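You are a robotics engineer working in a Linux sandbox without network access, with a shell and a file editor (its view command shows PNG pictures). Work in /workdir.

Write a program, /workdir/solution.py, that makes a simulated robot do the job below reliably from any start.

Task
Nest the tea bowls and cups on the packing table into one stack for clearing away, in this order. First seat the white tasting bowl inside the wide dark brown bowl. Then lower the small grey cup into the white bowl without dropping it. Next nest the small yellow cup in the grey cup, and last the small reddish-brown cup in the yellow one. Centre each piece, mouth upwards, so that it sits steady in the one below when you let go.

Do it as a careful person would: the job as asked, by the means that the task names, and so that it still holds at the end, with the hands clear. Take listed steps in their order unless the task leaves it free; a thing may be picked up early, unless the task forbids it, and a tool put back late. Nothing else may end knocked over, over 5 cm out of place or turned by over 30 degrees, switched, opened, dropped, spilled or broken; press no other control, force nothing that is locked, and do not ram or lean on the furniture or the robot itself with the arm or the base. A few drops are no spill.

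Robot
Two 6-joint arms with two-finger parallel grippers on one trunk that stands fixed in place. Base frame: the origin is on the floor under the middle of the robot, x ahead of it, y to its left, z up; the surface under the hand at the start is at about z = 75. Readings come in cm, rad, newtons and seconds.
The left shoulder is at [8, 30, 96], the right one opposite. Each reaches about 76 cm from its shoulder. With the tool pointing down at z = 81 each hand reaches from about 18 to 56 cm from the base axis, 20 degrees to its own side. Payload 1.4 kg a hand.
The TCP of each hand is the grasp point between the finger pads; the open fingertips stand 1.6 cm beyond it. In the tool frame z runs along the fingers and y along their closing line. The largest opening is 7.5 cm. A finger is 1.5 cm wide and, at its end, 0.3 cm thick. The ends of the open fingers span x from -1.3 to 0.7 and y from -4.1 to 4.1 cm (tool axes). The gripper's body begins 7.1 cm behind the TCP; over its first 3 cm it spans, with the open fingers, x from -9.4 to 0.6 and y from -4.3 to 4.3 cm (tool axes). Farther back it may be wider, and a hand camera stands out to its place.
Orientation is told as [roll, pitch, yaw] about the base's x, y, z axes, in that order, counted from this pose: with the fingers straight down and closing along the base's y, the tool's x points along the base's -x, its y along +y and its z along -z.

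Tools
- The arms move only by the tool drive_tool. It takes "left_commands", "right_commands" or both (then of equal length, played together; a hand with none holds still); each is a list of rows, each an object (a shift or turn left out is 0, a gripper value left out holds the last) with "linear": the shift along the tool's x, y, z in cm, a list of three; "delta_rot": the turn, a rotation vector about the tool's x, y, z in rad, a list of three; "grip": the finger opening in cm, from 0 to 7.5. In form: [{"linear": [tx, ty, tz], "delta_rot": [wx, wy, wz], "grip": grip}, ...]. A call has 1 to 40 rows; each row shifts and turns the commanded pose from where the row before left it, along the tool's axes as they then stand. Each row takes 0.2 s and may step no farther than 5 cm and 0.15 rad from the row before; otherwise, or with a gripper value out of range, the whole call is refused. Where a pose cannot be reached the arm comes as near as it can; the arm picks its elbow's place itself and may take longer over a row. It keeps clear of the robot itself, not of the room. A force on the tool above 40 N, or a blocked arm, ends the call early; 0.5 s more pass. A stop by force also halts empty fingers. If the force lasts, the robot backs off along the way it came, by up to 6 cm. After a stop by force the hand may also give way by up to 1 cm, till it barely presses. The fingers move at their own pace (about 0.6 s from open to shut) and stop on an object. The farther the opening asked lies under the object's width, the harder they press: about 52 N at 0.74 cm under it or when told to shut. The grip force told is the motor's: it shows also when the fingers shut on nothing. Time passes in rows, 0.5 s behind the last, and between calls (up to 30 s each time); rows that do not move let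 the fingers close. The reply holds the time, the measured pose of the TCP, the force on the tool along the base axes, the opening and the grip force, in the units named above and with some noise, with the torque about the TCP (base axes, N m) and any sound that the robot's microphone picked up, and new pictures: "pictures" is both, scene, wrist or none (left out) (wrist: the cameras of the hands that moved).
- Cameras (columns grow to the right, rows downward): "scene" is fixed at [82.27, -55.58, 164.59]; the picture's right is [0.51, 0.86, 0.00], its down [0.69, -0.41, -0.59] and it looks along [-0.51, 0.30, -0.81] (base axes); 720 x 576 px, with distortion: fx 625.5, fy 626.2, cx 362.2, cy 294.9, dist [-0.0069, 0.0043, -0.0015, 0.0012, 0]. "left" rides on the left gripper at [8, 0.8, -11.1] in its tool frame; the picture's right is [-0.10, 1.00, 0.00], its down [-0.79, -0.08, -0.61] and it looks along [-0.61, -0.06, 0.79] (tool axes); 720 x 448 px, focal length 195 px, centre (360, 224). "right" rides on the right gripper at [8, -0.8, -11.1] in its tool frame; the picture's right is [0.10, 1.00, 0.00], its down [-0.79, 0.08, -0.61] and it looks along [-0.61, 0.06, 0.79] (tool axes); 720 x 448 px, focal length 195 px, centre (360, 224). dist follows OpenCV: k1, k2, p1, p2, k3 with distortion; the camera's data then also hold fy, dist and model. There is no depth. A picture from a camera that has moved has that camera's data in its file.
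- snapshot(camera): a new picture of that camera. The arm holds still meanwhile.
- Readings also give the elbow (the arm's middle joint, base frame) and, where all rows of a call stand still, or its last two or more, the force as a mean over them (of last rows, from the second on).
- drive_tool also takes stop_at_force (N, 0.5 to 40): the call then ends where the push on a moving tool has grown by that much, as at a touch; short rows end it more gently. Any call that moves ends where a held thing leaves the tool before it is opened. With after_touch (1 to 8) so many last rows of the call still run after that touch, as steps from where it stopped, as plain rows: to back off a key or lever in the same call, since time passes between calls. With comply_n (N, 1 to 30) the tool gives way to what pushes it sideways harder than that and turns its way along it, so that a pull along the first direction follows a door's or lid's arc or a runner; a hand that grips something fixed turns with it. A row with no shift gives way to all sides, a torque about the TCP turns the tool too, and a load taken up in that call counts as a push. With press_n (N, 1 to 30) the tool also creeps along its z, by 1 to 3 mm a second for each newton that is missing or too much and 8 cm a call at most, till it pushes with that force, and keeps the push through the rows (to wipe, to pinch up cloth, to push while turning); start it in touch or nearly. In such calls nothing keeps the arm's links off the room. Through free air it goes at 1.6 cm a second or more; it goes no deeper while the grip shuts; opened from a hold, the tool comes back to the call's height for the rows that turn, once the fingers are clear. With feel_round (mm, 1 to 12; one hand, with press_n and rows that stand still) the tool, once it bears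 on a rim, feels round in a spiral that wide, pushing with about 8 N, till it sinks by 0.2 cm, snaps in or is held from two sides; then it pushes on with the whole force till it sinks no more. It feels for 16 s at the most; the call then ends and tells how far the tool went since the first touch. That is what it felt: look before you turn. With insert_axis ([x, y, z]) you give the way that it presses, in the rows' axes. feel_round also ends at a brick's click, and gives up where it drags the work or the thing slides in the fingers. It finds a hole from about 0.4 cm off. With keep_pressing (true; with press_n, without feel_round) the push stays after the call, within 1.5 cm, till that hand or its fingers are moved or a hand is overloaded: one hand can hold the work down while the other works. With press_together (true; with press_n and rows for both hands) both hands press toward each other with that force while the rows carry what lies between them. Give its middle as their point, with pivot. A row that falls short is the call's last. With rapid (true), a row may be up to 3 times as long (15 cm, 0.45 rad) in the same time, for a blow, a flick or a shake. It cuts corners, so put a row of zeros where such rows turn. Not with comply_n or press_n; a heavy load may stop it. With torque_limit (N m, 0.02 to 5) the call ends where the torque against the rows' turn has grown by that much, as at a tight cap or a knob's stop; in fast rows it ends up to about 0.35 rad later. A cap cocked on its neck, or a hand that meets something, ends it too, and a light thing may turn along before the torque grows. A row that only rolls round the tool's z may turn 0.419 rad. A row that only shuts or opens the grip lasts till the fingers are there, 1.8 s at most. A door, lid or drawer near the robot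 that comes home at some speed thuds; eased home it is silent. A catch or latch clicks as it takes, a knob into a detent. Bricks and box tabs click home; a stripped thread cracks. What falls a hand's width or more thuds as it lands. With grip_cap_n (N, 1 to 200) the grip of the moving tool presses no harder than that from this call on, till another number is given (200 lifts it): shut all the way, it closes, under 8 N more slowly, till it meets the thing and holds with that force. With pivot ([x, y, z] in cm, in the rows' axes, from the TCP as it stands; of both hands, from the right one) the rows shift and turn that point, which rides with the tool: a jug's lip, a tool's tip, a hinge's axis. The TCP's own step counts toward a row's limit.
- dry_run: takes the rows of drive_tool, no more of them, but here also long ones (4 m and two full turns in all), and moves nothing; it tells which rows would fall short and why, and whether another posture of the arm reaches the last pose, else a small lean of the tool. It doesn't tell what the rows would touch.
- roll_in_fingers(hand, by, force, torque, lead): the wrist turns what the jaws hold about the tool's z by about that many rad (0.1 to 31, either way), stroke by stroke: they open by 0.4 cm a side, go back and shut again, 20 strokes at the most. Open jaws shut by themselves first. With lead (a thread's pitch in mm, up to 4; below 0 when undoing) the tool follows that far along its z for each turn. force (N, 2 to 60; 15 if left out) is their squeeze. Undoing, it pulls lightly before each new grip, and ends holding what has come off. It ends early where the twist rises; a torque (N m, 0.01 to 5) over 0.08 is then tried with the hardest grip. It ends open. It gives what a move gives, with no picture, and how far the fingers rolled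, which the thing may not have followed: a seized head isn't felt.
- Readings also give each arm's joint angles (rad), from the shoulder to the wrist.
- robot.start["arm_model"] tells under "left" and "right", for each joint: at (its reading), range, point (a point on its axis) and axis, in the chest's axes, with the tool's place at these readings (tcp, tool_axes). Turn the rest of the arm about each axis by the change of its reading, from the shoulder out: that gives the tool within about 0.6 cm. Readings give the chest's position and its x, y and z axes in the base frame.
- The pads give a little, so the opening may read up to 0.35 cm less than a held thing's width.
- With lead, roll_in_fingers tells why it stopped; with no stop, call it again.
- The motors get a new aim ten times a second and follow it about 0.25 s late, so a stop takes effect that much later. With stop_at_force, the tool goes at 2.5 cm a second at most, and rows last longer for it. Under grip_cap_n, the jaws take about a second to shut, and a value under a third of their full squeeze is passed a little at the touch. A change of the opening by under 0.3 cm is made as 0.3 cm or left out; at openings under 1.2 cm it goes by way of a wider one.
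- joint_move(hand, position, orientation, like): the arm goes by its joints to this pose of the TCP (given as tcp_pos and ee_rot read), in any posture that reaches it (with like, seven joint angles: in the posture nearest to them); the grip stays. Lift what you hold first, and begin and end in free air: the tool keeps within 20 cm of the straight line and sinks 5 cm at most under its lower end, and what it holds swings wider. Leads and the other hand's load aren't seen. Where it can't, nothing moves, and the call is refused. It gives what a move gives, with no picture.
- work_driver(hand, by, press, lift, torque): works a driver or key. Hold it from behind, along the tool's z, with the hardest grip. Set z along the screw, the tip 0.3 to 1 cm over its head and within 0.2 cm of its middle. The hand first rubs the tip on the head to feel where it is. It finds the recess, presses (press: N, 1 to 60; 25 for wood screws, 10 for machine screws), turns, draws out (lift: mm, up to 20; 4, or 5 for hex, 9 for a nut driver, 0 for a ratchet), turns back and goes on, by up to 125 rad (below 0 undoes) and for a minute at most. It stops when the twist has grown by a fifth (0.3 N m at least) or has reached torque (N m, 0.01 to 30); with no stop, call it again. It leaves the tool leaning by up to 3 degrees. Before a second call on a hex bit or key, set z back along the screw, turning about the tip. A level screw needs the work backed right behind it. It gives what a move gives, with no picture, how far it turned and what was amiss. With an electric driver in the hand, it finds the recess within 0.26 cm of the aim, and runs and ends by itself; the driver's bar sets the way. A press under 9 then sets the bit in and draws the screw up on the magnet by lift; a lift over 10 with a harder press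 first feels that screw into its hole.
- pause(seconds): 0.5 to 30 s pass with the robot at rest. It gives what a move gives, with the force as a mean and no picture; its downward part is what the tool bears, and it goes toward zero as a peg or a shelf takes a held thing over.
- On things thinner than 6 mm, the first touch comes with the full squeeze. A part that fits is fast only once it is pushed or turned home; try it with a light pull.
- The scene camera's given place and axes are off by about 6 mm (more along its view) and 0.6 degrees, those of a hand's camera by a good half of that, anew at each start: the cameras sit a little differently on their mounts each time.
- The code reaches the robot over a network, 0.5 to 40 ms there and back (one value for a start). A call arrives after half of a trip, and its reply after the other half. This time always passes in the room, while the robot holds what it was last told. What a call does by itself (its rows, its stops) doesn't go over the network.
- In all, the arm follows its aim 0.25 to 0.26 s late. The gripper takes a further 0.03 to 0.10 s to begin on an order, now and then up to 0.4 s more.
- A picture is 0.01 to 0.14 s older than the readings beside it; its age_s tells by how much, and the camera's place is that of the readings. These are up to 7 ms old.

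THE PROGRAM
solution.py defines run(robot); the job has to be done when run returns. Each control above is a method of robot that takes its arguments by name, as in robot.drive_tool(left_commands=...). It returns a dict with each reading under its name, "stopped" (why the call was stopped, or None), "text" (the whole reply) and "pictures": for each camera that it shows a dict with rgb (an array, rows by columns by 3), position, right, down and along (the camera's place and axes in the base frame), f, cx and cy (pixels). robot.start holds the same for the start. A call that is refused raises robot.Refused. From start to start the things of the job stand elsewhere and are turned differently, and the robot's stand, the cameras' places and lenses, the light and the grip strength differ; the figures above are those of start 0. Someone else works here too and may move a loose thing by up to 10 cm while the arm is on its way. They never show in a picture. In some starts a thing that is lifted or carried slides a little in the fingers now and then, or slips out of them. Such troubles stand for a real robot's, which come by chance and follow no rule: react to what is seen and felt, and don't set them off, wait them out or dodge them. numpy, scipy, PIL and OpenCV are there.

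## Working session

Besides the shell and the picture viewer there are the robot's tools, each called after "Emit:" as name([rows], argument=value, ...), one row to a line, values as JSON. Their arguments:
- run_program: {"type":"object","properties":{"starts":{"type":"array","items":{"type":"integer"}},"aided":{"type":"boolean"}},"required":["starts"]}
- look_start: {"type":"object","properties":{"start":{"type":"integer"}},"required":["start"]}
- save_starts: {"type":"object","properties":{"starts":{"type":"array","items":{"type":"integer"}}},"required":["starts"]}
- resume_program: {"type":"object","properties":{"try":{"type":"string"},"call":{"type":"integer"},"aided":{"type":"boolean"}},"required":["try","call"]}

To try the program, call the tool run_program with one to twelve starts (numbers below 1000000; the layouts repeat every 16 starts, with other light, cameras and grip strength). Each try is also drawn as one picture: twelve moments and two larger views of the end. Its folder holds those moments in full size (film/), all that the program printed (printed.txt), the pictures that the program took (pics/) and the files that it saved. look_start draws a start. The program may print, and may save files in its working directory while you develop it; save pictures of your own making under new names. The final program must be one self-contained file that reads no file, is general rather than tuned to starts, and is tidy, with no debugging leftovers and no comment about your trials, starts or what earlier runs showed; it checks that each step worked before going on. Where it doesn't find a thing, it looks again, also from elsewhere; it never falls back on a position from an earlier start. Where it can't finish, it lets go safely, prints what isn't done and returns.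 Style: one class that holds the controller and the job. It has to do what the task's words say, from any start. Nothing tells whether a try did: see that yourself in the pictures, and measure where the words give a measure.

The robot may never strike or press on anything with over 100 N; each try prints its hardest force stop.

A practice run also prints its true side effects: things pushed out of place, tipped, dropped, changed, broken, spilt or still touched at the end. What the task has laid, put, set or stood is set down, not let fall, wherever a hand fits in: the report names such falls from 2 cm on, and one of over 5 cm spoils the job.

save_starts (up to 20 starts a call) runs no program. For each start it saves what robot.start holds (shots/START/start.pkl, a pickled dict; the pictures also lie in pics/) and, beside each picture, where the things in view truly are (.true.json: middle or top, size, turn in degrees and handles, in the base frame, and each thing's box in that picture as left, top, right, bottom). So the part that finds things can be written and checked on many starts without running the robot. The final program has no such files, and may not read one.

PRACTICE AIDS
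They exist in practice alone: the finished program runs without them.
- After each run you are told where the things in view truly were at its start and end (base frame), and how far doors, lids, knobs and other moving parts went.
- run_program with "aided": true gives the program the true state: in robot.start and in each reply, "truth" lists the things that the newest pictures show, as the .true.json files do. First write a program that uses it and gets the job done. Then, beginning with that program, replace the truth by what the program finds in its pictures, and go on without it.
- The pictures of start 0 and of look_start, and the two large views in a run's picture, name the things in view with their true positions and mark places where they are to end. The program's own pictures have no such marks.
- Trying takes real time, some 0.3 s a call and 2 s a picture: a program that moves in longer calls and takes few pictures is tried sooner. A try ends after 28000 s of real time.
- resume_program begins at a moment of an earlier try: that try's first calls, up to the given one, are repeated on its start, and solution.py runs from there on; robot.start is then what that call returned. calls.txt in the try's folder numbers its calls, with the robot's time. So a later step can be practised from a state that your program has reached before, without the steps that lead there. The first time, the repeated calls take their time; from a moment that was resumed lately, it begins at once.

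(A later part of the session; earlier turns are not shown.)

View /workdir/tmp/g.png

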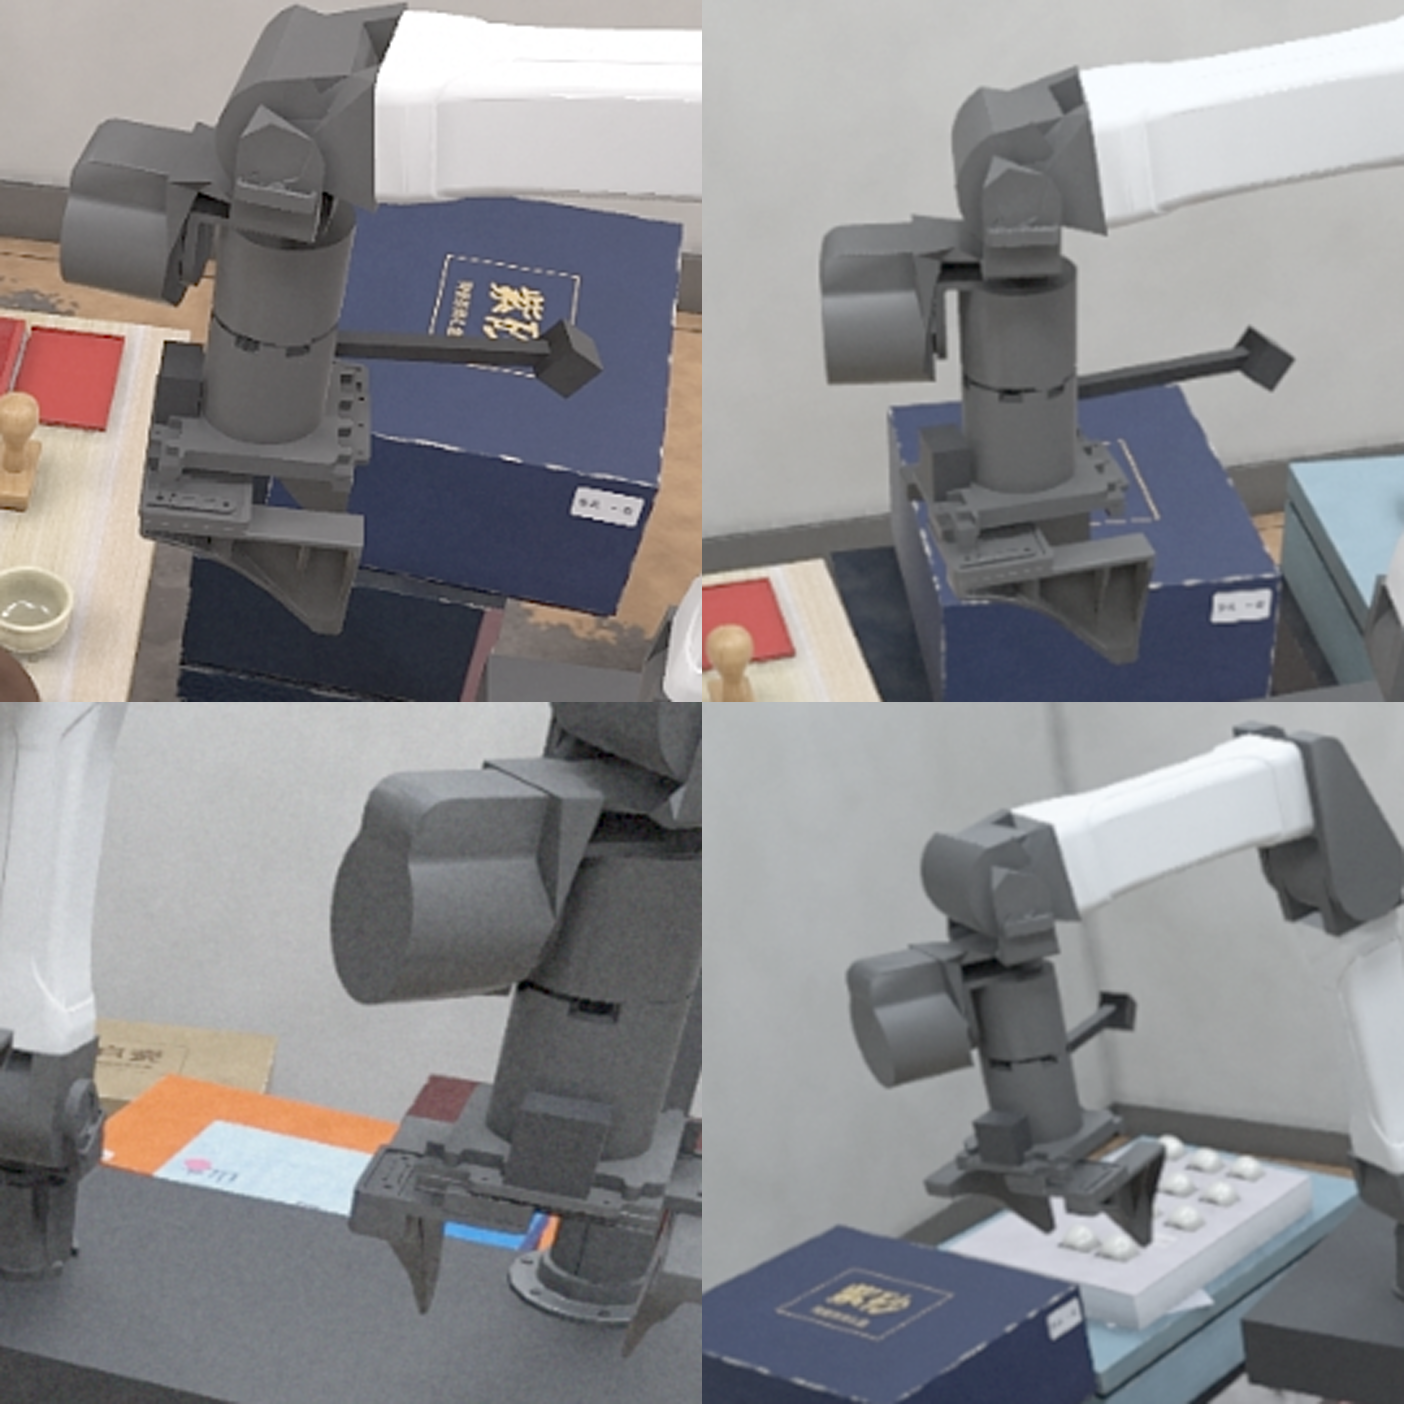

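```bash
cd /workdir; python3 -c "
import pickle,numpy as np,cv2
from scipy.spatial.transform import Rotation as Rot
np.set_printoptions(precision=3,suppress=True)
R0=np.diag([-1.,1,-1]);ims=[]
for i in range(20):
    s=pickle.load(open(f'shots/{i}/start.pkl','rb'));c=s['pictures']['right']
    R=Rot.from_euler('xyz',s['right_ee_rot']).as_matrix()@R0
    print(i,R.T@(c['position']-s['right_tcp_pos']),R.T@c['right'],R.T@c['along'],c['f'],c['cx'],c['cy'],c.get('dist'),s['right_opening'],c['age_s'])
    if i<12:
      im=c['rgb'][150:350,220:500,::-1]
      ims.append(cv2.resize((255*(im/255.)**.6).astype('uint8'),None,fx=1.7,fy=1.7,interpolation=cv2.INTER_CUBIC))
cv2.imwrite('tmp/f.png',np.vstack([np.hstack(ims[k*3:k*3+3]) for k in range(4)]))
"
```

```text
0 [  8.049  -0.822 -11.106] [ 0.097  0.995 -0.   ] [-0.61  0.06  0.79] 194.6 360.0 224.0 None 7.51 0.029
1 [  8.014  -0.852 -11.097] [ 0.098  0.995 -0.001] [-0.61   0.061  0.79 ] 194.6 360.0 224.0 None 7.49 0.11
2 [  8.084  -0.835 -11.062] [0.096 0.995 0.   ] [-0.61   0.059  0.79 ] 194.6 360.0 224.0 None 7.51 0.046
3 [  8.048  -0.836 -11.08 ] [0.098 0.995 0.001] [-0.608  0.059  0.792] 194.6 360.0 224.0 None 7.49 0.033
4 [  8.008  -0.793 -11.094] [ 0.098  0.995 -0.001] [-0.608  0.06   0.792] 194.6 360.0 224.0 None 7.49 0.042
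5 [  8.029  -0.8   -11.078] [0.097 0.995 0.   ] [-0.609  0.059  0.791] 194.6 360.0 224.0 None 7.49 0.023
6 [  8.056  -0.733 -11.096] [0.097 0.995 0.   ] [-0.609  0.059  0.791] 194.6 360.0 224.0 None 7.5 0.044
7 [  8.004  -0.822 -11.086] [ 0.096  0.995 -0.001] [-0.609  0.059  0.791] 194.6 360.0 224.0 None 7.5 0.022
8 [  8.026  -0.706 -11.078] [0.099 0.995 0.001] [-0.61  0.06  0.79] 194.6 360.0 224.0 None 7.5 0.102
9 [  8.014  -0.782 -11.096] [0.098 0.995 0.   ] [-0.609  0.059  0.791] 194.6 360.0 224.0 None 7.49 0.111
10 [  7.994  -0.733 -11.062] [0.098 0.995 0.001] [-0.608  0.059  0.792] 194.6 360.0 224.0 None 7.49 0.019
11 [  8.022  -0.812 -11.072] [0.096 0.995 0.003] [-0.611  0.057  0.79 ] 194.6 360.0 224.0 None 7.5 0.034
12 [  8.084  -0.82  -11.089] [0.098 0.995 0.   ] [-0.609  0.06   0.791] 194.6 360.0 224.0 None 7.51 0.055
13 [  8.063  -0.816 -11.09 ] [ 0.098  0.995 -0.001] [-0.61   0.061  0.79 ] 194.6 360.0 224.0 None 7.51 0.017
14 [  8.072  -0.806 -11.068] [ 0.097  0.995 -0.   ] [-0.609  0.059  0.791] 194.6 360.0 224.0 None 7.49 0.029
15 [  8.063  -0.786 -11.067] [ 0.099  0.995 -0.   ] [-0.609  0.061  0.791] 194.6 360.0 224.0 None 7.49 0.046
16 [  8.014  -0.825 -11.052] [ 0.098  0.995 -0.001] [-0.609  0.061  0.791] 194.6 360.0 224.0 None 7.5 0.05
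17 [  8.091  -0.799 -11.082] [ 0.097  0.995 -0.001] [-0.61   0.061  0.79 ] 194.6 360.0 224.0 None 7.52 0.04
18 [  8.022  -0.817 -11.058] [0.096 0.995 0.001] [-0.61   0.058  0.79 ] 194.6 360.0 224.0 None 7.49 0.11
19 [  8.056  -0.814 -11.078] [0.096 0.995 0.001] [-0.61   0.059  0.79 ] 194.6 360.0 224.0 None 7.5 0.119
```

View /workdir/tmp/f.png

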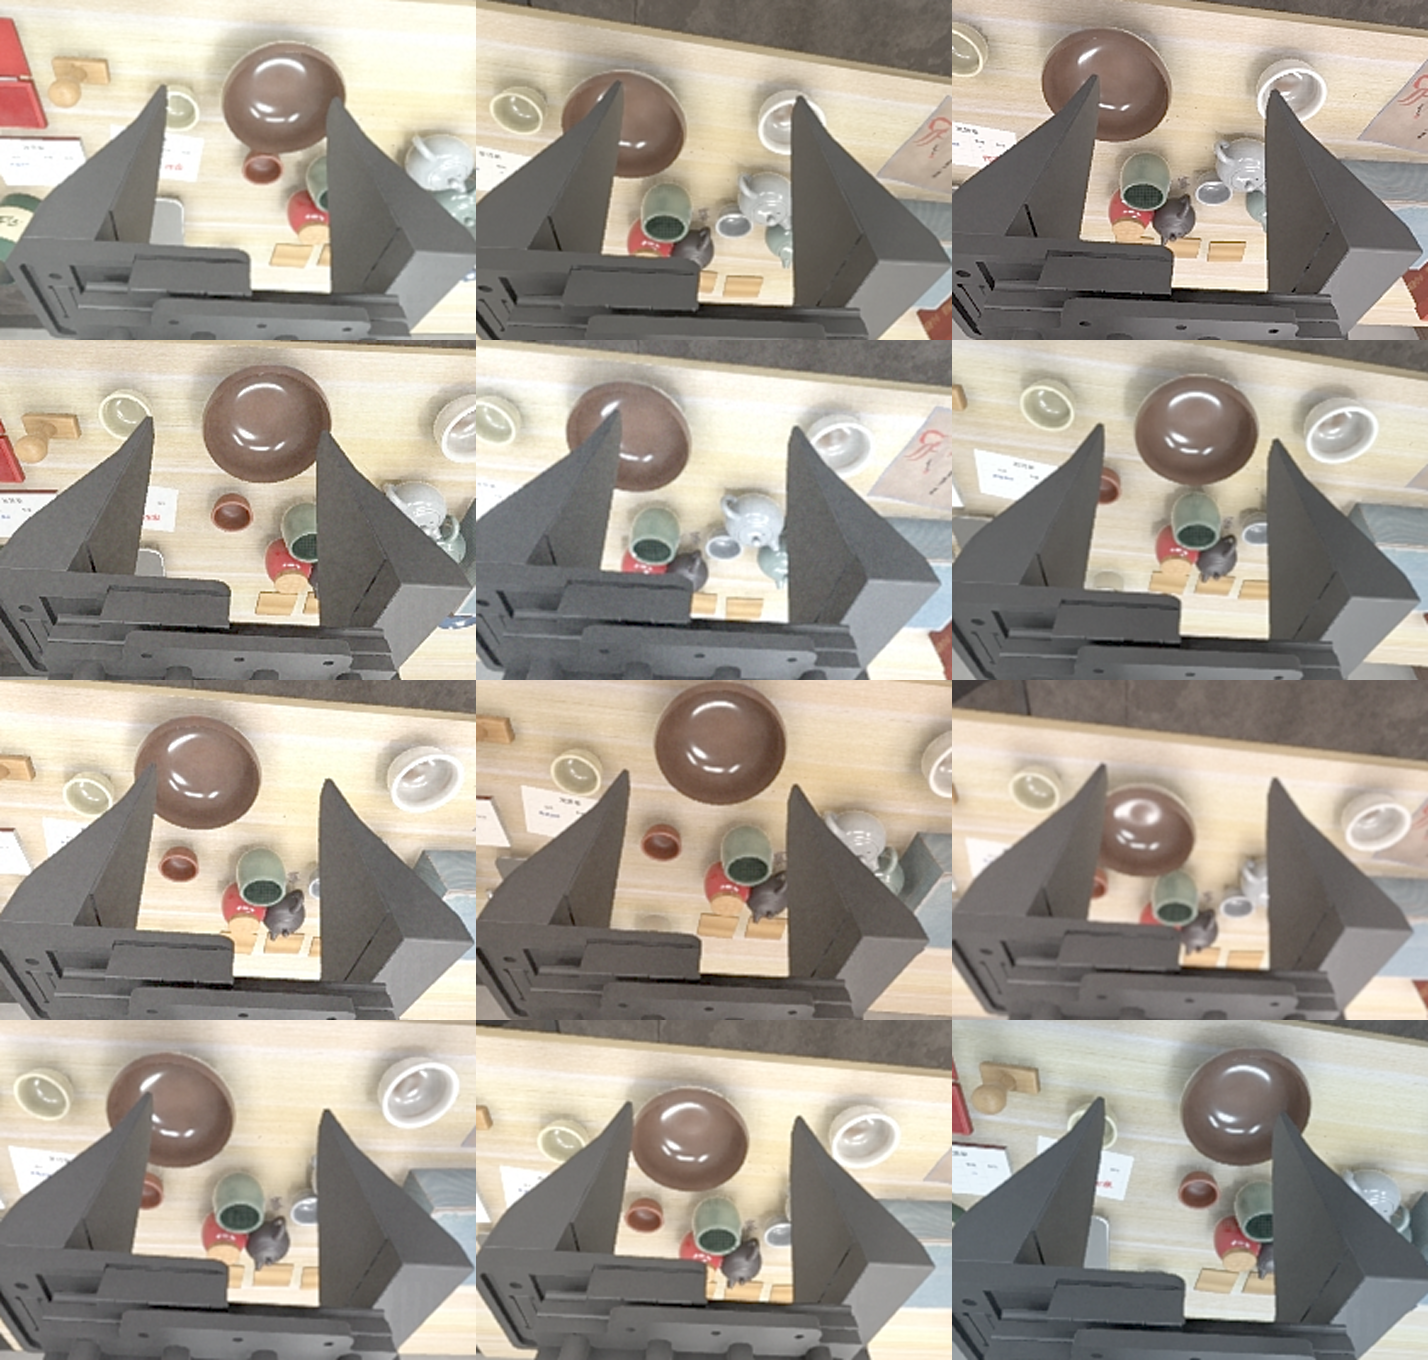

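```bash
cd /workdir; cat > dev/base.py <<'E'
import numpy as np, cv2, pickle
from scipy.spatial.transform import Rotation as Rot
np.set_printoptions(precision=2,suppress=True,linewidth=200)
R0=np.diag([-1.,1,-1])
def rv(v): return Rot.from_rotvec(v).as_matrix()
def lg(R): return Rot.from_matrix(R).as_rotvec()
def ori(yaw,tilt=0,az=0):
    return rv(np.radians(tilt)*np.array([np.sin(np.radians(az)),-np.cos(np.radians(az)),0]))@rv([0,0,np.radians(yaw)])@R0
class B:
    def __init__(s,robot):
        s.r=robot;s.log=[];s.take(robot.start,'start');s.cp,s.cR=s.p.copy(),s.R.copy()
    def take(s,rep,tag=''):
        s.rep=rep
        if 'right_tcp_pos' in rep:
            s.p=np.array(rep['right_tcp_pos']);s.R=Rot.from_euler('xyz',rep['right_ee_rot']).as_matrix()@R0
        if rep.get('truth'): s.truth=rep['truth']
        s.log.append((tag,rep,getattr(s,'cp',None),getattr(s,'cR',None)))
    def show(s,tag):
        r=s.rep
        print(f"{tag:14s} t={r['clock']:.1f} p={s.p} err={s.p-s.cp} rot={np.degrees(lg(s.R@s.cR.T))} F={np.array(r['right_contact_force'])} op={r['right_opening']} gf={r['right_finger_force']} {r['stopped'] or ''}")
    def go(s,p=None,R=None,grip=None,step=2.,hold=1,tag='',**kw):
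        p=s.cp if p is None else np.array(p,float);R=s.cR if R is None else R
        w=lg(s.cR.T@R);n=int(max(1,np.ceil(np.linalg.norm(p-s.cp)/step),np.ceil(np.linalg.norm(w)/.12)))
        rows=[];Rk=s.cR
        for k in range(n):
            rows.append({'linear':(Rk.T@(p-s.cp)/n).tolist(),'delta_rot':(w/n).tolist()});Rk=Rk@rv(w/n)
        if grip is not None: rows[0]['grip']=grip
        rows+=[{'linear':[0,0,0]}]*hold
        rep=s.r.drive_tool(right_commands=rows,**kw);s.cp,s.cR=p.copy(),R.copy();s.take(rep,tag);s.show(tag)
    def snap(s,cam='right',tag=''):
        rep=s.r.snapshot(camera=cam);s.take(rep,tag);return rep['pictures'][cam]
    def save(s): pickle.dump(s.log,open('log.pkl','wb'))
    def things(s,name): return [np.array(t['centre']) for t in s.truth if t['name']==name]
E
cat > dev/e1.py <<'E'
def run(robot):
    b=B(robot)
    import os; print(os.getcwd(), os.listdir('.'), os.path.exists('/workdir/dev'))
    for i in range(3): b.go(tag='zero')
    print(b.rep['text'])
    b.go([45,-42,92],ori(0),tag='big')
    for i in range(2): b.go(tag='zero')
    for ax in range(3):
        for d in [.2]*5+[-.2]*8+[.6]:
            b.go(b.cp+np.eye(3)[ax]*d,hold=0,tag=f'ax{ax} {d}')
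    for g in (7.5,5,2.5,0):
        b.go(grip=g,hold=3,tag=f'grip{g}');b.snap(tag=f'grip{g}')
    print(b.rep['text']);print(b.rep.keys())
    b.go(grip=7.5)
    b.go([45.8,-53.9,88],ori(0),tag='yellow');b.snap(tag='y88');b.snap('scene')
    b.go([45.8,-53.9,82],ori(0),tag='yellow');b.snap(tag='y82')
    b.go([49,-53.9,82],ori(0),tag='yellow');b.snap(tag='y82')
    b.go([45.8,-53.9,92],ori(0),tag='yellow')
    b.go([42,-41,88],ori(0),tag='brown');b.snap(tag='b')
    b.go([38.2,-11.9,90],ori(0),tag='white');b.snap(tag='w')
    b.go([38.2,-11.9,83],ori(0),tag='white');b.snap(tag='w')
    b.go([42,-11.9,83],ori(0),tag='white');b.snap(tag='w')
    b.go([45,-20,92],ori(0),tag='up')
    b.go([56,-20.6,88],ori(90,5,10),tag='grey');b.snap(tag='g');b.snap('scene')
    b.go([45,-20,92],ori(0),tag='up')
    b.go([56,-20.6,88],ori(-90,5,10),tag='grey');b.snap(tag='g');b.snap('scene')
    b.go([45,-20,92],ori(0),tag='up')
    b.go([58.8,-20.6,88],ori(10,15,10),tag='grey');b.snap(tag='g');b.snap('scene')
    b.save()
E
cat dev/base.py dev/e1.py > solution.py
```

```text
(no output)
```

Emit:
run_program(starts=[0], aided=true)

```text
start 0: the program ran to its end; ended at 81 s after 85 calls; force stops 0; side effects: none; picture: runs/002_start0/film.png
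truly, at the start (base frame, cm): tasting bowl middle [38.2, -11.9, 77.3], turned 15.0 degrees; slop bowl middle [42.4, -41.3, 78.1], turned -4.0 degrees; tea cup middle [58.8, -20.6, 76.7], turned 90.0 degrees; tea cup middle [45.8, -53.9, 76.7], turned -80.0 degrees; tea cup middle [55.1, -41.9, 76.7], turned -103.0 degrees; display turntable plug middle [37.0, 49.0, 85.0], turned 90.0 degrees; display turntable cord middle [40.6, 44.7, 76.6]; rubber stamp middle [42.0, -65.0, 78.9], turned 90.0 degrees; turntable plate middle [53.5, 37.0, 79.0], turned to -0.0 degrees (shut 0.0, open 360.0); tea cloth middle [41.9, 11.3, 75.1], its own corners [[48.0, -0.9, 75.1], [51.4, 20.6, 75.1], [36.4, 23.2, 75.1], [33.0, 1.8, 75.2]], 100% lying open; display turntable middle [54.8, 37.0, 76.7], turned 90.0 degrees; old order slip middle [56.0, -57.5, 75.0], its own corners [[59.6, -64.6, 75.0], [61.4, -51.7, 75.0], [52.4, -50.4, 75.0], [50.6, -63.3, 75.0]], 100% lying open; tea jar middle [56.7, -31.3, 78.3], turned 90.0 degrees; ink pad lid middle [40.1, -77.0, 75.3], turned to 180.0 degrees (shut 0.0, open 180.0); cork stopper middle [64.1, -33.3, 81.6], turned 90.0 degrees; ink pad middle [47.6, -77.0, 75.7], turned 90.0 degrees
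truly, at the end (base frame, cm): tasting bowl middle [38.5, -12.3, 77.3], turned 0.0 degrees; slop bowl middle [42.4, -41.3, 78.1], turned -4.0 degrees; tea cup middle [58.8, -20.6, 76.7], turned 90.0 degrees; tea cup middle [45.8, -53.9, 76.7], turned -80.0 degrees; tea cup middle [55.1, -41.9, 76.7], turned -103.0 degrees; teapot lid middle [52.5, -17.0, 81.0], turned 122.0 degrees; teapot middle [51.9, -17.7, 77.8], turned 52.0 degrees; teapot lid middle [60.2, -11.0, 81.2], turned 162.0 degrees; clay teapot lid middle [66.9, -26.3, 80.7], turned 90.0 degrees; teapot middle [59.2, -11.0, 77.9], turned 2.0 degrees; clay teapot middle [65.9, -26.0, 77.7], turned -16.0 degrees; tea jar middle [56.7, -31.3, 78.3], turned 90.0 degrees; cork stopper middle [64.1, -33.3, 81.6], turned 90.0 degrees; tea caddy middle [64.1, -33.3, 78.2], turned 90.0 degrees; bamboo coaster middle [80.4, -23.5, 75.3], turned 91.0 degrees; display turntable plug middle [37.0, 49.0, 85.0], turned 90.0 degrees
truly, parts that move: turntable plate turns from 0 (shut) to 360 (open) degrees: -0 at the start, -0 to -0 on the way, -0 at the end; ink pad lid turns from 0 (shut) to 180 (open) degrees: 180 at the start, 180 to 180 on the way, 180 at the end
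4.89 -42.13  91.91] err=[-0.11 -0.13 -0.09] rot=[-0.11  0.17  0.  ] F=[-4.   0.3 -1.8] op=7.51 gf=0.1 
grip5          t=41.8 p=[ 44.94 -42.16  92.09] err=[-0.06 -0.16  0.09] rot=[-0.17  0.    0.  ] F=[-4.8  1.1 -1. ] op=5.0 gf=0.0 
grip2.5        t=43.8 p=[ 44.96 -42.15  92.1 ] err=[-0.04 -0.15  0.1 ] rot=[-0.17  0.    0.  ] F=[-1.2 -0.5 -0.3] op=2.52 gf=0.0 
grip0          t=45.4 p=[ 44.97 -42.14  92.1 ] err=[-0.03 -0.14  0.1 ] rot=[-0.17 -0.11  0.11] F=[-1.3  0.  -0.7] op=0.0 gf=40.0 
taken
dict_keys(['stopped', 'text', 'taken', 'truth', 'pictures'])
               t=47.0 p=[ 44.97 -42.13  92.1 ] err=[-0.03 -0.13  0.1 ] rot=[-0.17 -0.11  0.11] F=[-1.2 -0.4 -0.9] op=7.51 gf=0.0 
yellow         t=49.2 p=[ 45.91 -53.77  88.37] err=[0.11 0.13 0.37] rot=[-0.63 -0.52 -0.12] F=[-6.7  4.9 -1.5] op=7.51 gf=0.0 
yellow         t=50.6 p=[ 46.13 -53.88  82.31] err=[0.33 0.02 0.31] rot=[-0.52 -0.29 -0.12] F=[ 1.9 -1.2  1.1] op=7.51 gf=0.1 
yellow         t=51.6 p=[ 48.72 -54.41  82.77] err=[-0.28 -0.51  0.77] rot=[-1.03 -1.32  0.05] F=[-6.5  2.4  1.3] op=7.51 gf=0.1 
yellow         t=53.2 p=[ 46.49 -54.04  88.5 ] err=[ 0.69 -0.14 -3.5 ] rot=[-0.92 -0.97 -0.01] F=[ 6.9 -3.9 -0.6] op=7.51 gf=0.1 
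brown          t=55.6 p=[ 41.89 -40.99  84.96] err=[-0.11  0.01 -3.04] rot=[-0.    0.69  0.17] F=[ 5.1 -2.   0.5] op=7.51 gf=0.0 
white          t=59.4 p=[ 38.55 -11.71  87.51] err=[ 0.35  0.19 -2.49] rot=[ 0.52 -0.34  0.17] F=[-3.5 -1.8  0.1] op=7.51 gf=0.0 
white          t=61.0 p=[ 38.88 -11.59  81.21] err=[ 0.68  0.31 -1.79] rot=[ 0.63 -0.69  0.12] F=[0.  0.8 4.8] op=7.51 gf=0.0 
white          t=62.2 p=[ 41.46 -11.65  81.49] err=[-0.54  0.25 -1.51] rot=[-0.11  1.38  0.  ] F=[-2.7 -0.9  5.2] op=7.51 gf=0.0 
up             t=64.4 p=[ 44.97 -19.62  88.6 ] err=[-0.03  0.38 -3.4 ] rot=[ 0.12  1.03 -0.12] F=[-1.  -0.1 -1.7] op=7.51 gf=0.0 
grey           t=67.9 p=[ 56.14 -20.68  85.76] err=[ 0.14 -0.08 -2.24] rot=[-0.41 -0.4  -0.32] F=[-6.6 -1.6 -0.3] op=7.51 gf=0.0 
up             t=71.6 p=[ 45.03 -20.01  88.8 ] err=[ 0.03 -0.01 -3.2 ] rot=[-0.46  0.51  0.29] F=[ 6.2  2.1 -0.2] op=7.51 gf=0.0 
grey           t=75.1 p=[ 56.21 -20.35  85.62] err=[ 0.21  0.25 -2.38] rot=[-0.06 -0.58  0.69] F=[-7.2 -1.1 -0.4] op=7.51 gf=0.1 
up             t=78.8 p=[ 45.32 -19.89  88.82] err=[ 0.32  0.11 -3.18] rot=[-0.11  0.4  -0.63] F=[ 5.5  0.5 -0.6] op=7.51 gf=0.1 
grey           t=81.1 p=[ 58.76 -20.46  85.64] err=[-0.04  0.14 -2.36] rot=[-0.19 -0.51 -0.28] F=[-9.2 -0.5  0.2] op=7.51 gf=0.1
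```

```bash
cd /workdir; cat runs/002_start0/printed.txt | cut -c1-190 | head -90; ls runs/002_start0 runs/002_start0/pics; tail -32 runs/002_start0/calls.txt | cut -c1-250
```

```text
/workdir/runs/002_start0 ['.link', 'solution.py', 'printed.txt', 'pics'] True
zero           t=1.0 p=[ 30.33 -47.54 100.37] err=[-0.01 -0.01  0.  ] rot=[0. 0. 0.] F=[-0.1  0.9  0.4] op=7.51 gf=0.0 
zero           t=1.9 p=[ 30.33 -47.54 100.37] err=[-0.01 -0.01  0.  ] rot=[0. 0. 0.] F=[ 0.8 -0.4 -0.5] op=7.51 gf=0.1 
zero           t=2.9 p=[ 30.33 -47.54 100.37] err=[-0.01 -0.01  0.  ] rot=[0. 0. 0.] F=[0.  0.5 0. ] op=7.51 gf=0.1 
clock: 2.9
left_tcp_pos: [30.56, 30.01, 100.3]
left_ee_rot: [-0.007, 0.0, 0.0]
left_contact_force: [0.3, -0.5, -0.2]
left_mean force: [-0.21, 0.21, 0.0]
left_torque: [0.02, -0.01, -0.02]
left_opening: 7.51
left_finger_force: 0.0
left_joint angles: [-0.005, 0.068, 0.0, 1.663, 1.41, 1.564, -0.005]
left_elbow: [9.79, 30.01, 122.3]
right_tcp_pos: [30.33, -47.54, 100.37]
right_ee_rot: [-0.011, 0.002, -0.005]
right_contact_force: [0.0, 0.5, 0.0]
right_mean force: [0.25, -0.15, 0.11]
right_torque: [-0.02, 0.02, 0.0]
right_opening: 7.51
right_finger_force: 0.1
right_joint angles: [-0.543, 0.25, 0.0, 1.449, 1.438, 1.581, -0.538]
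right_elbow: [13.3, -34.39, 121.61]
right joints allow a turn about the tool's z of: [2.793, -1.571]
chest position: [0.0, -0.0, 96.01]
chest axes: [[1.0, 0.0, 0.0], [0.0, 1.0, 0.0], [0.0, 0.0, 1.0]]
big            t=5.4 p=[ 44.85 -42.    92.35] err=[-0.15  0.    0.35] rot=[-0.29 -0.63 -0.12] F=[-6.2  1.1 -0.5] op=7.51 gf=0.0 
zero           t=6.4 p=[ 44.85 -41.99  92.37] err=[-0.15  0.01  0.37] rot=[-0.29 -0.63 -0.12] F=[-6.6  1.2 -1.3] op=7.51 gf=0.1 
zero           t=7.3 p=[ 44.86 -41.99  92.37] err=[-0.14  0.01  0.37] rot=[-0.29 -0.63 -0.12] F=[-5.6  0.4 -1.3] op=7.51 gf=0.2 
ax0 0.2        t=8.1 p=[ 45.07 -42.03  92.3 ] err=[-0.13 -0.03  0.3 ] rot=[-0.29 -0.4  -0.12] F=[-10.    3.2  -1.9] op=7.51 gf=0.0 
ax0 0.2        t=8.8 p=[ 45.23 -42.07  92.35] err=[-0.17 -0.07  0.35] rot=[-0.29 -0.4  -0.  ] F=[-8.4  2.6 -2.4] op=7.51 gf=0.2 
ax0 0.2        t=9.6 p=[ 45.45 -42.13  92.31] err=[-0.15 -0.13  0.31] rot=[-0.29 -0.4  -0.  ] F=[-7.5  1.1 -1.3] op=7.51 gf=0.0 
ax0 0.2        t=10.3 p=[ 45.68 -42.08  92.34] err=[-0.12 -0.08  0.34] rot=[-0.29 -0.4  -0.  ] F=[-10.3   0.9  -2.5] op=7.51 gf=0.0 
ax0 0.2        t=11.1 p=[ 45.94 -42.13  92.33] err=[-0.06 -0.13  0.33] rot=[-0.29 -0.52 -0.  ] F=[-2.9  0.1 -0.3] op=7.51 gf=0.0 
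ax0 -0.2       t=11.8 p=[ 45.91 -42.13  92.25] err=[ 0.11 -0.13  0.25] rot=[-0.29 -0.4  -0.  ] F=[ 2.2 -1.   1.4] op=7.51 gf=0.1 
ax0 -0.2       t=12.6 p=[ 45.48 -42.02  91.73] err=[-0.12 -0.02 -0.27] rot=[0.   0.69 0.  ] F=[ 5.5 -1.9  0.1] op=7.51 gf=0.1 
ax0 -0.2       t=13.3 p=[ 45.32 -42.03  91.51] err=[-0.08 -0.03 -0.49] rot=[ 0.11  0.92 -0.  ] F=[ 5.9 -1.4  0.4] op=7.51 gf=0.1 
ax0 -0.2       t=14.1 p=[ 45.19 -42.02  91.55] err=[-0.01 -0.02 -0.45] rot=[ 0.11  0.8  -0.06] F=[ 7.  -2.4  1.5] op=7.51 gf=0.0 
ax0 -0.2       t=14.8 p=[ 44.99 -42.03  91.56] err=[-0.01 -0.03 -0.44] rot=[ 0.12  0.92 -0.06] F=[ 7.4 -2.   1.3] op=7.51 gf=0.1 
ax0 -0.2       t=15.5 p=[ 44.84 -42.03  91.47] err=[ 0.04 -0.03 -0.53] rot=[ 0.06  0.92 -0.23] F=[ 5.4 -1.3  1.5] op=7.51 gf=0.0 
ax0 -0.2       t=16.3 p=[ 44.69 -42.    91.62] err=[ 0.09  0.   -0.38] rot=[ 0.06  0.8  -0.23] F=[ 6.2 -1.8  0.7] op=7.51 gf=0.1 
ax0 -0.2       t=17.0 p=[ 44.49 -42.04  91.55] err=[ 0.09 -0.04 -0.45] rot=[ 0.06  0.8  -0.23] F=[ 6.9 -1.8  0.4] op=7.51 gf=0.0 
ax0 0.6        t=17.8 p=[ 45.05 -42.14  92.28] err=[ 0.05 -0.14  0.28] rot=[-0.34 -0.51 -0.23] F=[-11.2   2.9  -2.5] op=7.51 gf=0.1 
ax1 0.2        t=18.5 p=[ 45.14 -42.01  92.26] err=[ 0.14 -0.21  0.26] rot=[-0.29 -0.46 -0.  ] F=[-0.4 -0.6  1. ] op=7.51 gf=0.0 
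ax1 0.2        t=19.3 p=[ 45.16 -41.88  92.27] err=[ 0.16 -0.28  0.27] rot=[-0.29 -0.46 -0.  ] F=[-1.4 -0.9 -0.2] op=7.51 gf=0.0 
ax1 0.2        t=20.0 p=[ 45.11 -41.69  92.2 ] err=[ 0.11 -0.29  0.2 ] rot=[-0.17 -0.29 -0.  ] F=[ 2.1 -0.7  1.8] op=7.51 gf=0.0 
ax1 0.2        t=20.8 p=[ 45.01 -41.47  92.02] err=[ 0.01 -0.27  0.02] rot=[-0.11  0.11  0.  ] F=[-4.8  0.3 -0.2] op=7.51 gf=0.0 
ax1 0.2        t=21.5 p=[ 44.98 -41.31  91.9 ] err=[-0.02 -0.31 -0.1 ] rot=[-0.11  0.17  0.  ] F=[ 3.6 -2.   1.2] op=7.51 gf=0.0 
ax1 -0.2       t=22.3 p=[ 44.96 -41.34  91.9 ] err=[-0.04 -0.14 -0.1 ] rot=[-0.11  0.17  0.  ] F=[0.2 0.2 0.2] op=7.51 gf=0.0 
ax1 -0.2       t=23.0 p=[ 44.99 -41.42  91.89] err=[-0.01 -0.02 -0.11] rot=[-0.11  0.17 -0.11] F=[-0.6  0.3  0.9] op=7.51 gf=0.0 
ax1 -0.2       t=23.8 p=[ 44.99 -41.52  91.91] err=[-0.01  0.08 -0.09] rot=[-0.11  0.11 -0.17] F=[-4.6  1.9 -1.1] op=7.51 gf=0.0 
ax1 -0.2       t=24.5 p=[ 44.95 -41.66  91.92] err=[-0.05  0.14 -0.08] rot=[-0.11  0.11 -0.17] F=[-4.3  1.1 -0.7] op=7.51 gf=0.1 
ax1 -0.2       t=25.2 p=[ 44.98 -41.88  92.02] err=[-0.02  0.12  0.02] rot=[-0.17 -0.11 -0.23] F=[-7.2  2.9 -1.5] op=7.51 gf=0.1 
ax1 -0.2       t=26.0 p=[ 45.06 -42.02  92.16] err=[0.06 0.18 0.16] rot=[-0.23 -0.29 -0.23] F=[-5.2  2.1 -1.8] op=7.51 gf=0.0 
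ax1 -0.2       t=26.8 p=[ 45.07 -42.25  92.2 ] err=[0.07 0.15 0.2 ] rot=[-0.29 -0.4  -0.23] F=[-6.5  2.1 -0.9] op=7.51 gf=0.0 
ax1 -0.2       t=27.5 p=[ 45.03 -42.41  92.2 ] err=[0.03 0.19 0.2 ] rot=[-0.29 -0.4  -0.23] F=[-4.6  2.1 -0.5] op=7.51 gf=0.1 
ax1 0.6        t=28.2 p=[ 44.96 -42.15  91.9 ] err=[-0.04 -0.15 -0.1 ] rot=[-0.23 -0.11 -0.  ] F=[ 3.9 -1.4  1.4] op=7.51 gf=0.1 
ax2 0.2        t=29.0 p=[ 44.91 -42.14  91.91] err=[-0.09 -0.14 -0.29] rot=[-0.11  0.    0.  ] F=[0.8 0.  0. ] op=7.51 gf=0.0 
ax2 0.2        t=29.7 p=[ 44.86 -42.14  92.25] err=[-0.14 -0.14 -0.15] rot=[-0.11  0.11  0.  ] F=[-6.9  2.4 -2. ] op=7.51 gf=0.0 
ax2 0.2        t=30.5 p=[ 44.99 -42.15  92.57] err=[-0.01 -0.15 -0.03] rot=[-0.23 -0.17 -0.  ] F=[-4.2  2.  -1.8] op=7.51 gf=0.1 
ax2 0.2        t=31.2 p=[ 44.93 -42.15  92.66] err=[-0.07 -0.15 -0.14] rot=[-0.23 -0.06 -0.  ] F=[-1.4 -0.2 -0.6] op=7.51 gf=0.0 
ax2 0.2        t=32.0 p=[ 44.91 -42.12  92.9 ] err=[-0.09 -0.12 -0.1 ] rot=[-0.23  0.    0.  ] F=[-5.7  2.3 -1.4] op=7.51 gf=0.0 
ax2 -0.2       t=32.7 p=[ 44.96 -42.14  92.88] err=[-0.04 -0.14  0.08] rot=[-0.23 -0.06 -0.  ] F=[-6.2  0.9 -0.7] op=7.51 gf=0.0 
ax2 -0.2       t=33.5 p=[ 45.04 -42.14  92.74] err=[ 0.04 -0.14  0.14] rot=[-0.17 -0.29 -0.  ] F=[ 4.5 -1.   2.2] op=7.51 gf=0.1 
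ax2 -0.2       t=34.2 p=[ 45.02 -42.16  92.62] err=[ 0.02 -0.16  0.22] rot=[-0.17 -0.29 -0.  ] F=[ 1.8 -0.4  1. ] op=7.51 gf=0.0 
ax2 -0.2       t=35.0 p=[ 45.01 -42.2   92.44] err=[ 0.01 -0.2   0.24] rot=[-0.17 -0.17 -0.  ] F=[ 4.3 -1.4  1.4] op=7.51 gf=0.1 
ax2 -0.2       t=35.7 p=[ 44.99 -42.13  92.13] err=[-0.01 -0.13  0.13] rot=[-0.17 -0.11 -0.  ] F=[ 4.6 -1.2  1.6] op=7.51 gf=0.1 
ax2 -0.2       t=36.5 p=[ 44.95 -42.14  91.94] err=[-0.05 -0.14  0.14] rot=[-0.11  0.    0.  ] F=[ 2.5 -1.3  1.4] op=7.51 gf=0.1 
ax2 -0.2       t=37.2 p=[ 45.02 -42.17  91.75] err=[ 0.02 -0.17  0.15] rot=[-0.17 -0.17 -0.  ] F=[ 2.2 -1.5  2.2] op=7.51 gf=0.0 
ax2 -0.2       t=38.1 p=[ 44.95 -42.2   91.54] err=[-0.05 -0.2   0.14] rot=[-0.17  0.    0.  ] F=[-5.3  1.  -0.8] op=7.51 gf=0.1 
ax2 0.6        t=38.9 p=[ 44.86 -42.1   91.88] err=[-0.14 -0.1  -0.12] rot=[-0.11  0.17  0.  ] F=[-7.6  2.  -2.3] op=7.51 gf=0.1 
grip7.5        t=40.2 p=[ 44.89 -42.13  91.91] err=[-0.11 -0.13 -0.09] rot=[-0.11  0.17  0.  ] F=[-4.   0.3 -1.8] op=7.51 gf=0.1 
grip5          t=41.8 p=[ 44.94 -42.16  92.09] err=[-0.06 -0.16  0.09] rot=[-0.17  0.    0.  ] F=[-4.8  1.1 -1. ] op=5.0 gf=0.0 
grip2.5        t=43.8 p=[ 44.96 -42.15  92.1 ] err=[-0.04 -0.15  0.1 ] rot=[-0.17  0.    0.  ] F=[-1.2 -0.5 -0.3] op=2.52 gf=0.0 
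grip0          t=45.4 p=[ 44.97 -42.14  92.1 ] err=[-0.03 -0.14  0.1 ] rot=[-0.17 -0.11  0.11] F=[-1.3  0.  -0.7] op=0.0 gf=40.0 
taken
dict_keys(['stopped', 'text', 'taken', 'truth', 'pictures'])
               t=47.0 p=[ 44.97 -42.13  92.1 ] err=[-0.03 -0.13  0.1 ] rot=[-0.17 -0.11  0.11] F=[-1.2 -0.4 -0.9] op=7.51 gf=0.0 
yellow         t=49.2 p=[ 45.91 -53.77  88.37] err=[0.11 0.13 0.37] rot=[-0.63 -0.52 -0.12] F=[-6.7  4.9 -1.5] op=7.51 gf=0.0 
yellow         t=50.6 p=[ 46.13 -53.88  82.31] err=[0.33 0.02 0.31] rot=[-0.52 -0.29 -0.12] F=[ 1.9 -1.2  1.1] op=7.51 gf=0.1 
yellow         t=51.6 p=[ 48.72 -54.41  82.77] err=[-0.28 -0.51  0.77] rot=[-1.03 -1.32  0.05] F=[-6.5  2.4  1.3] op=7.51 gf=0.1 
yellow         t=53.2 p=[ 46.49 -54.04  88.5 ] err=[ 0.69 -0.14 -3.5 ] rot=[-0.92 -0.97 -0.01] F=[ 6.9 -3.9 -0.6] op=7.51 gf=0.1 
brown          t=55.6 p=[ 41.89 -40.99  84.96] err=[-0.11  0.01 -3.04] rot=[-0.    0.69  0.17] F=[ 5.1 -2.   0.5] op=7.51 gf=0.0 
white          t=59.4 p=[ 38.55 -11.71  87.51] err=[ 0.35  0.19 -2.49] rot=[ 0.52 -0.34  0.17] F=[-3.5 -1.8  0.1] op=7.51 gf=0.0 
white          t=61.0 p=[ 38.88 -11.59  81.21] err=[ 0.68  0.31 -1.79] rot=[ 0.63 -0.69  0.12] F=[0.  0.8 4.8] op=7.51 gf=0.0 
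white          t=62.2 p=[ 41.46 -11.65  81.49] err=[-0.54  0.25 -1.51] rot=[-0.11  1.38  0.  ] F=[-2.7 -0.9  5.2] op=7.51 gf=0.0 
up             t=64.4 p=[ 44.97 -19.62  88.6 ] err=[-0.03  0.38 -3.4 ] rot=[ 0.12  1.03 -0.12] F=[-1.  -0.1 -1.7] op=7.51 gf=0.0 
grey           t=67.9 p=[ 56.14 -20.68  85.76] err=[ 0.14 -0.08 -2.24] rot=[-0.41 -0.4  -0.32] F=[-6.6 -1.6 -0.3] op=7.51 gf=0.0 
up             t=71.6 p=[ 45.03 -20.01  88.8 ] err=[ 0.03 -0.01 -3.2 ] rot=[-0.46  0.51  0.29] F=[ 6.2  2.1 -0.2] op=7.51 gf=0.0 
grey           t=75.1 p=[ 56.21 -20.35  85.62] err=[ 0.21  0.25 -2.38] rot=[-0.06 -0.58  0.69] F=[-7.2 -1.1 -0.4] op=7.51 gf=0.1 
runs/002_start0:
calls.txt
film
film.png
log.pkl
pics
printed.txt
solution.py

runs/002_start0/pics:
000_left.json
000_left.png
000_right.json
000_right.png
000_scene.json
000_scene.png
057_right.json
057_right.png
059_right.json
059_right.png
062_right.json
062_right.png
064_right.json
064_right.png
068_right.json
068_right.png
069_scene.json
069_scene.png
071_right.json
071_right.png
073_right.json
073_right.png
077_right.json
077_right.png
079_right.json
079_right.png
082_right.json
082_right.png
084_right.json
084_right.png
088_right.json
088_right.png
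089_scene.json
089_scene.png
093_right.json
093_right.png
094_scene.json
094_scene.png
098_right.json
098_right.png
099_scene.json
099_scene.png
54 43.9 s snapshot
55 45.4 s drive_tool
56 45.5 s snapshot
57 47.0 s drive_tool
58 49.2 s drive_tool
59 49.2 s snapshot
60 49.3 s snapshot
61 50.6 s drive_tool
62 50.7 s snapshot
63 51.6 s drive_tool
64 51.7 s snapshot
65 53.2 s drive_tool
66 55.6 s drive_tool
67 55.6 s snapshot
68 59.4 s drive_tool
69 59.4 s snapshot
70 61.0 s drive_tool
71 61.0 s snapshot
72 62.2 s drive_tool
73 62.2 s snapshot
74 64.4 s drive_tool
75 67.9 s drive_tool
76 68.0 s snapshot
77 68.0 s snapshot
78 71.6 s drive_tool
79 75.1 s drive_tool
80 75.2 s snapshot
81 75.2 s snapshot
82 78.8 s drive_tool
83 81.1 s drive_tool
84 81.2 s snapshot
85 81.2 s snapshot
```

View /workdir/runs/002_start0/film.png

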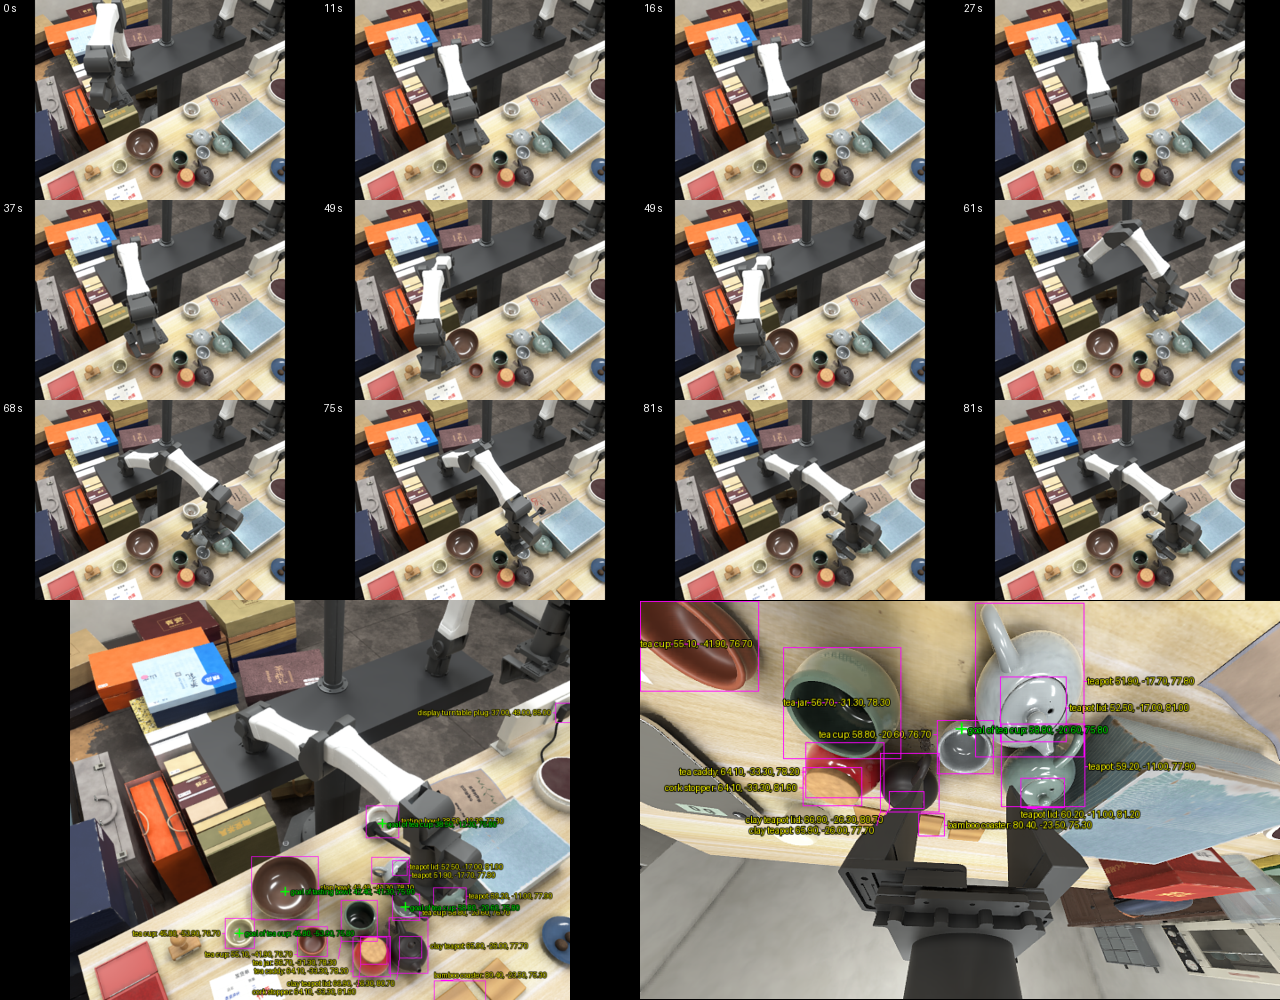

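```bash
cd /workdir; python3 -c "
import pickle
L=pickle.load(open('runs/002_start0/log.pkl','rb'))
for i in (63,65): print(L[i][0],L[i][1]['text'],L[i][1].keys());print()
import cv2,numpy as np
f=['057','064','068','071','077','079','082','088','093','098']
ims=[cv2.imread(f'runs/002_start0/pics/{k}_right.png') for k in f]
cv2.imwrite('tmp/a.png',np.vstack([np.hstack(ims[k*2:k*2+2]) for k in range(3)]))
cv2.imwrite('tmp/b.png',np.vstack([np.hstack(ims[k*2:k*2+2]) for k in range(3,5)]))
"
```

```text
yellow clock: 51.6
left_tcp_pos: [30.57, 30.0, 100.3]
left_ee_rot: [-0.007, 0.0, 0.0]
left_contact_force: [-0.4, 0.3, 1.3]
left_torque: [-0.01, -0.05, -0.02]
left_opening: 7.51
left_finger_force: 0.1
left_joint angles: [-0.005, 0.068, 0.0, 1.663, 1.41, 1.564, -0.005]
left_elbow: [9.79, 30.01, 122.3]
right_tcp_pos: [48.72, -54.41, 82.77]
right_ee_rot: [-0.018, -0.023, 0.001]
right_contact_force: [-6.5, 2.4, 1.3]
right_torque: [-0.03, -0.05, 0.05]
right_opening: 7.51
right_finger_force: 0.1
right_joint angles: [-0.476, 1.307, 0.0, 0.346, 1.461, 1.576, -0.478]
right_elbow: [30.41, -42.59, 102.9]
right hand out of reach, approached as far as the arm can: row 2 (row 2: joint 4 at its end (1 is at the shoulder); short by 0.6 cm and 0.0 rad)
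right joints allow a turn about the tool's z of: [0.0, -1.571]
chest position: [0.0, -0.0, 96.01]
chest axes: [[1.0, 0.0, 0.0], [0.0, 1.0, 0.0], [0.0, 0.0, 1.0]] dict_keys(['stopped', 'text', 'clock', 'left_tcp_pos', 'left_ee_rot', 'left_contact_force', 'left_torque', 'left_opening', 'left_finger_force', 'left_joint angles', 'left_elbow', 'right_tcp_pos', 'right_ee_rot', 'right_contact_force', 'right_torque', 'right_opening', 'right_finger_force', 'right_joint angles', 'right_elbow', 'right hand out of reach, approached as far as the arm can', "right joints allow a turn about the tool's z of", 'chest position', 'chest axes', 'truth', 'pictures'])

yellow clock: 53.2
left_tcp_pos: [30.57, 30.0, 100.3]
left_ee_rot: [-0.007, 0.0, 0.0]
left_contact_force: [0.6, 0.2, -0.5]
left_torque: [0.0, 0.0, 0.0]
left_opening: 7.51
left_finger_force: 0.2
left_joint angles: [-0.003, 0.068, 0.0, 1.663, 1.41, 1.564, -0.005]
left_elbow: [9.79, 30.01, 122.3]
right_tcp_pos: [46.49, -54.04, 88.5]
right_ee_rot: [-0.016, -0.017, 0.0]
right_contact_force: [6.9, -3.9, -0.6]
right_torque: [-0.15, -0.2, -0.05]
right_opening: 7.51
right_finger_force: 0.1
right_joint angles: [-0.49, 1.107, 0.0, 0.511, 1.499, 1.576, -0.489]
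right_elbow: [28.6, -42.09, 107.81]
right hand out of reach, approached as far as the arm can: row 5 (row 5: joint 4 at its end (1 is at the shoulder); short by 0.9 cm and 0.0 rad)
right joints allow a turn about the tool's z of: [0.0, -1.571]
chest position: [0.0, -0.0, 96.01]
chest axes: [[1.0, 0.0, 0.0], [0.0, 1.0, 0.0], [0.0, 0.0, 1.0]] dict_keys(['stopped', 'text', 'clock', 'left_tcp_pos', 'left_ee_rot', 'left_contact_force', 'left_torque', 'left_opening', 'left_finger_force', 'left_joint angles', 'left_elbow', 'right_tcp_pos', 'right_ee_rot', 'right_contact_force', 'right_torque', 'right_opening', 'right_finger_force', 'right_joint angles', 'right_elbow', 'right hand out of reach, approached as far as the arm can', "right joints allow a turn about the tool's z of", 'chest position', 'chest axes', 'truth', 'pictures'])
```

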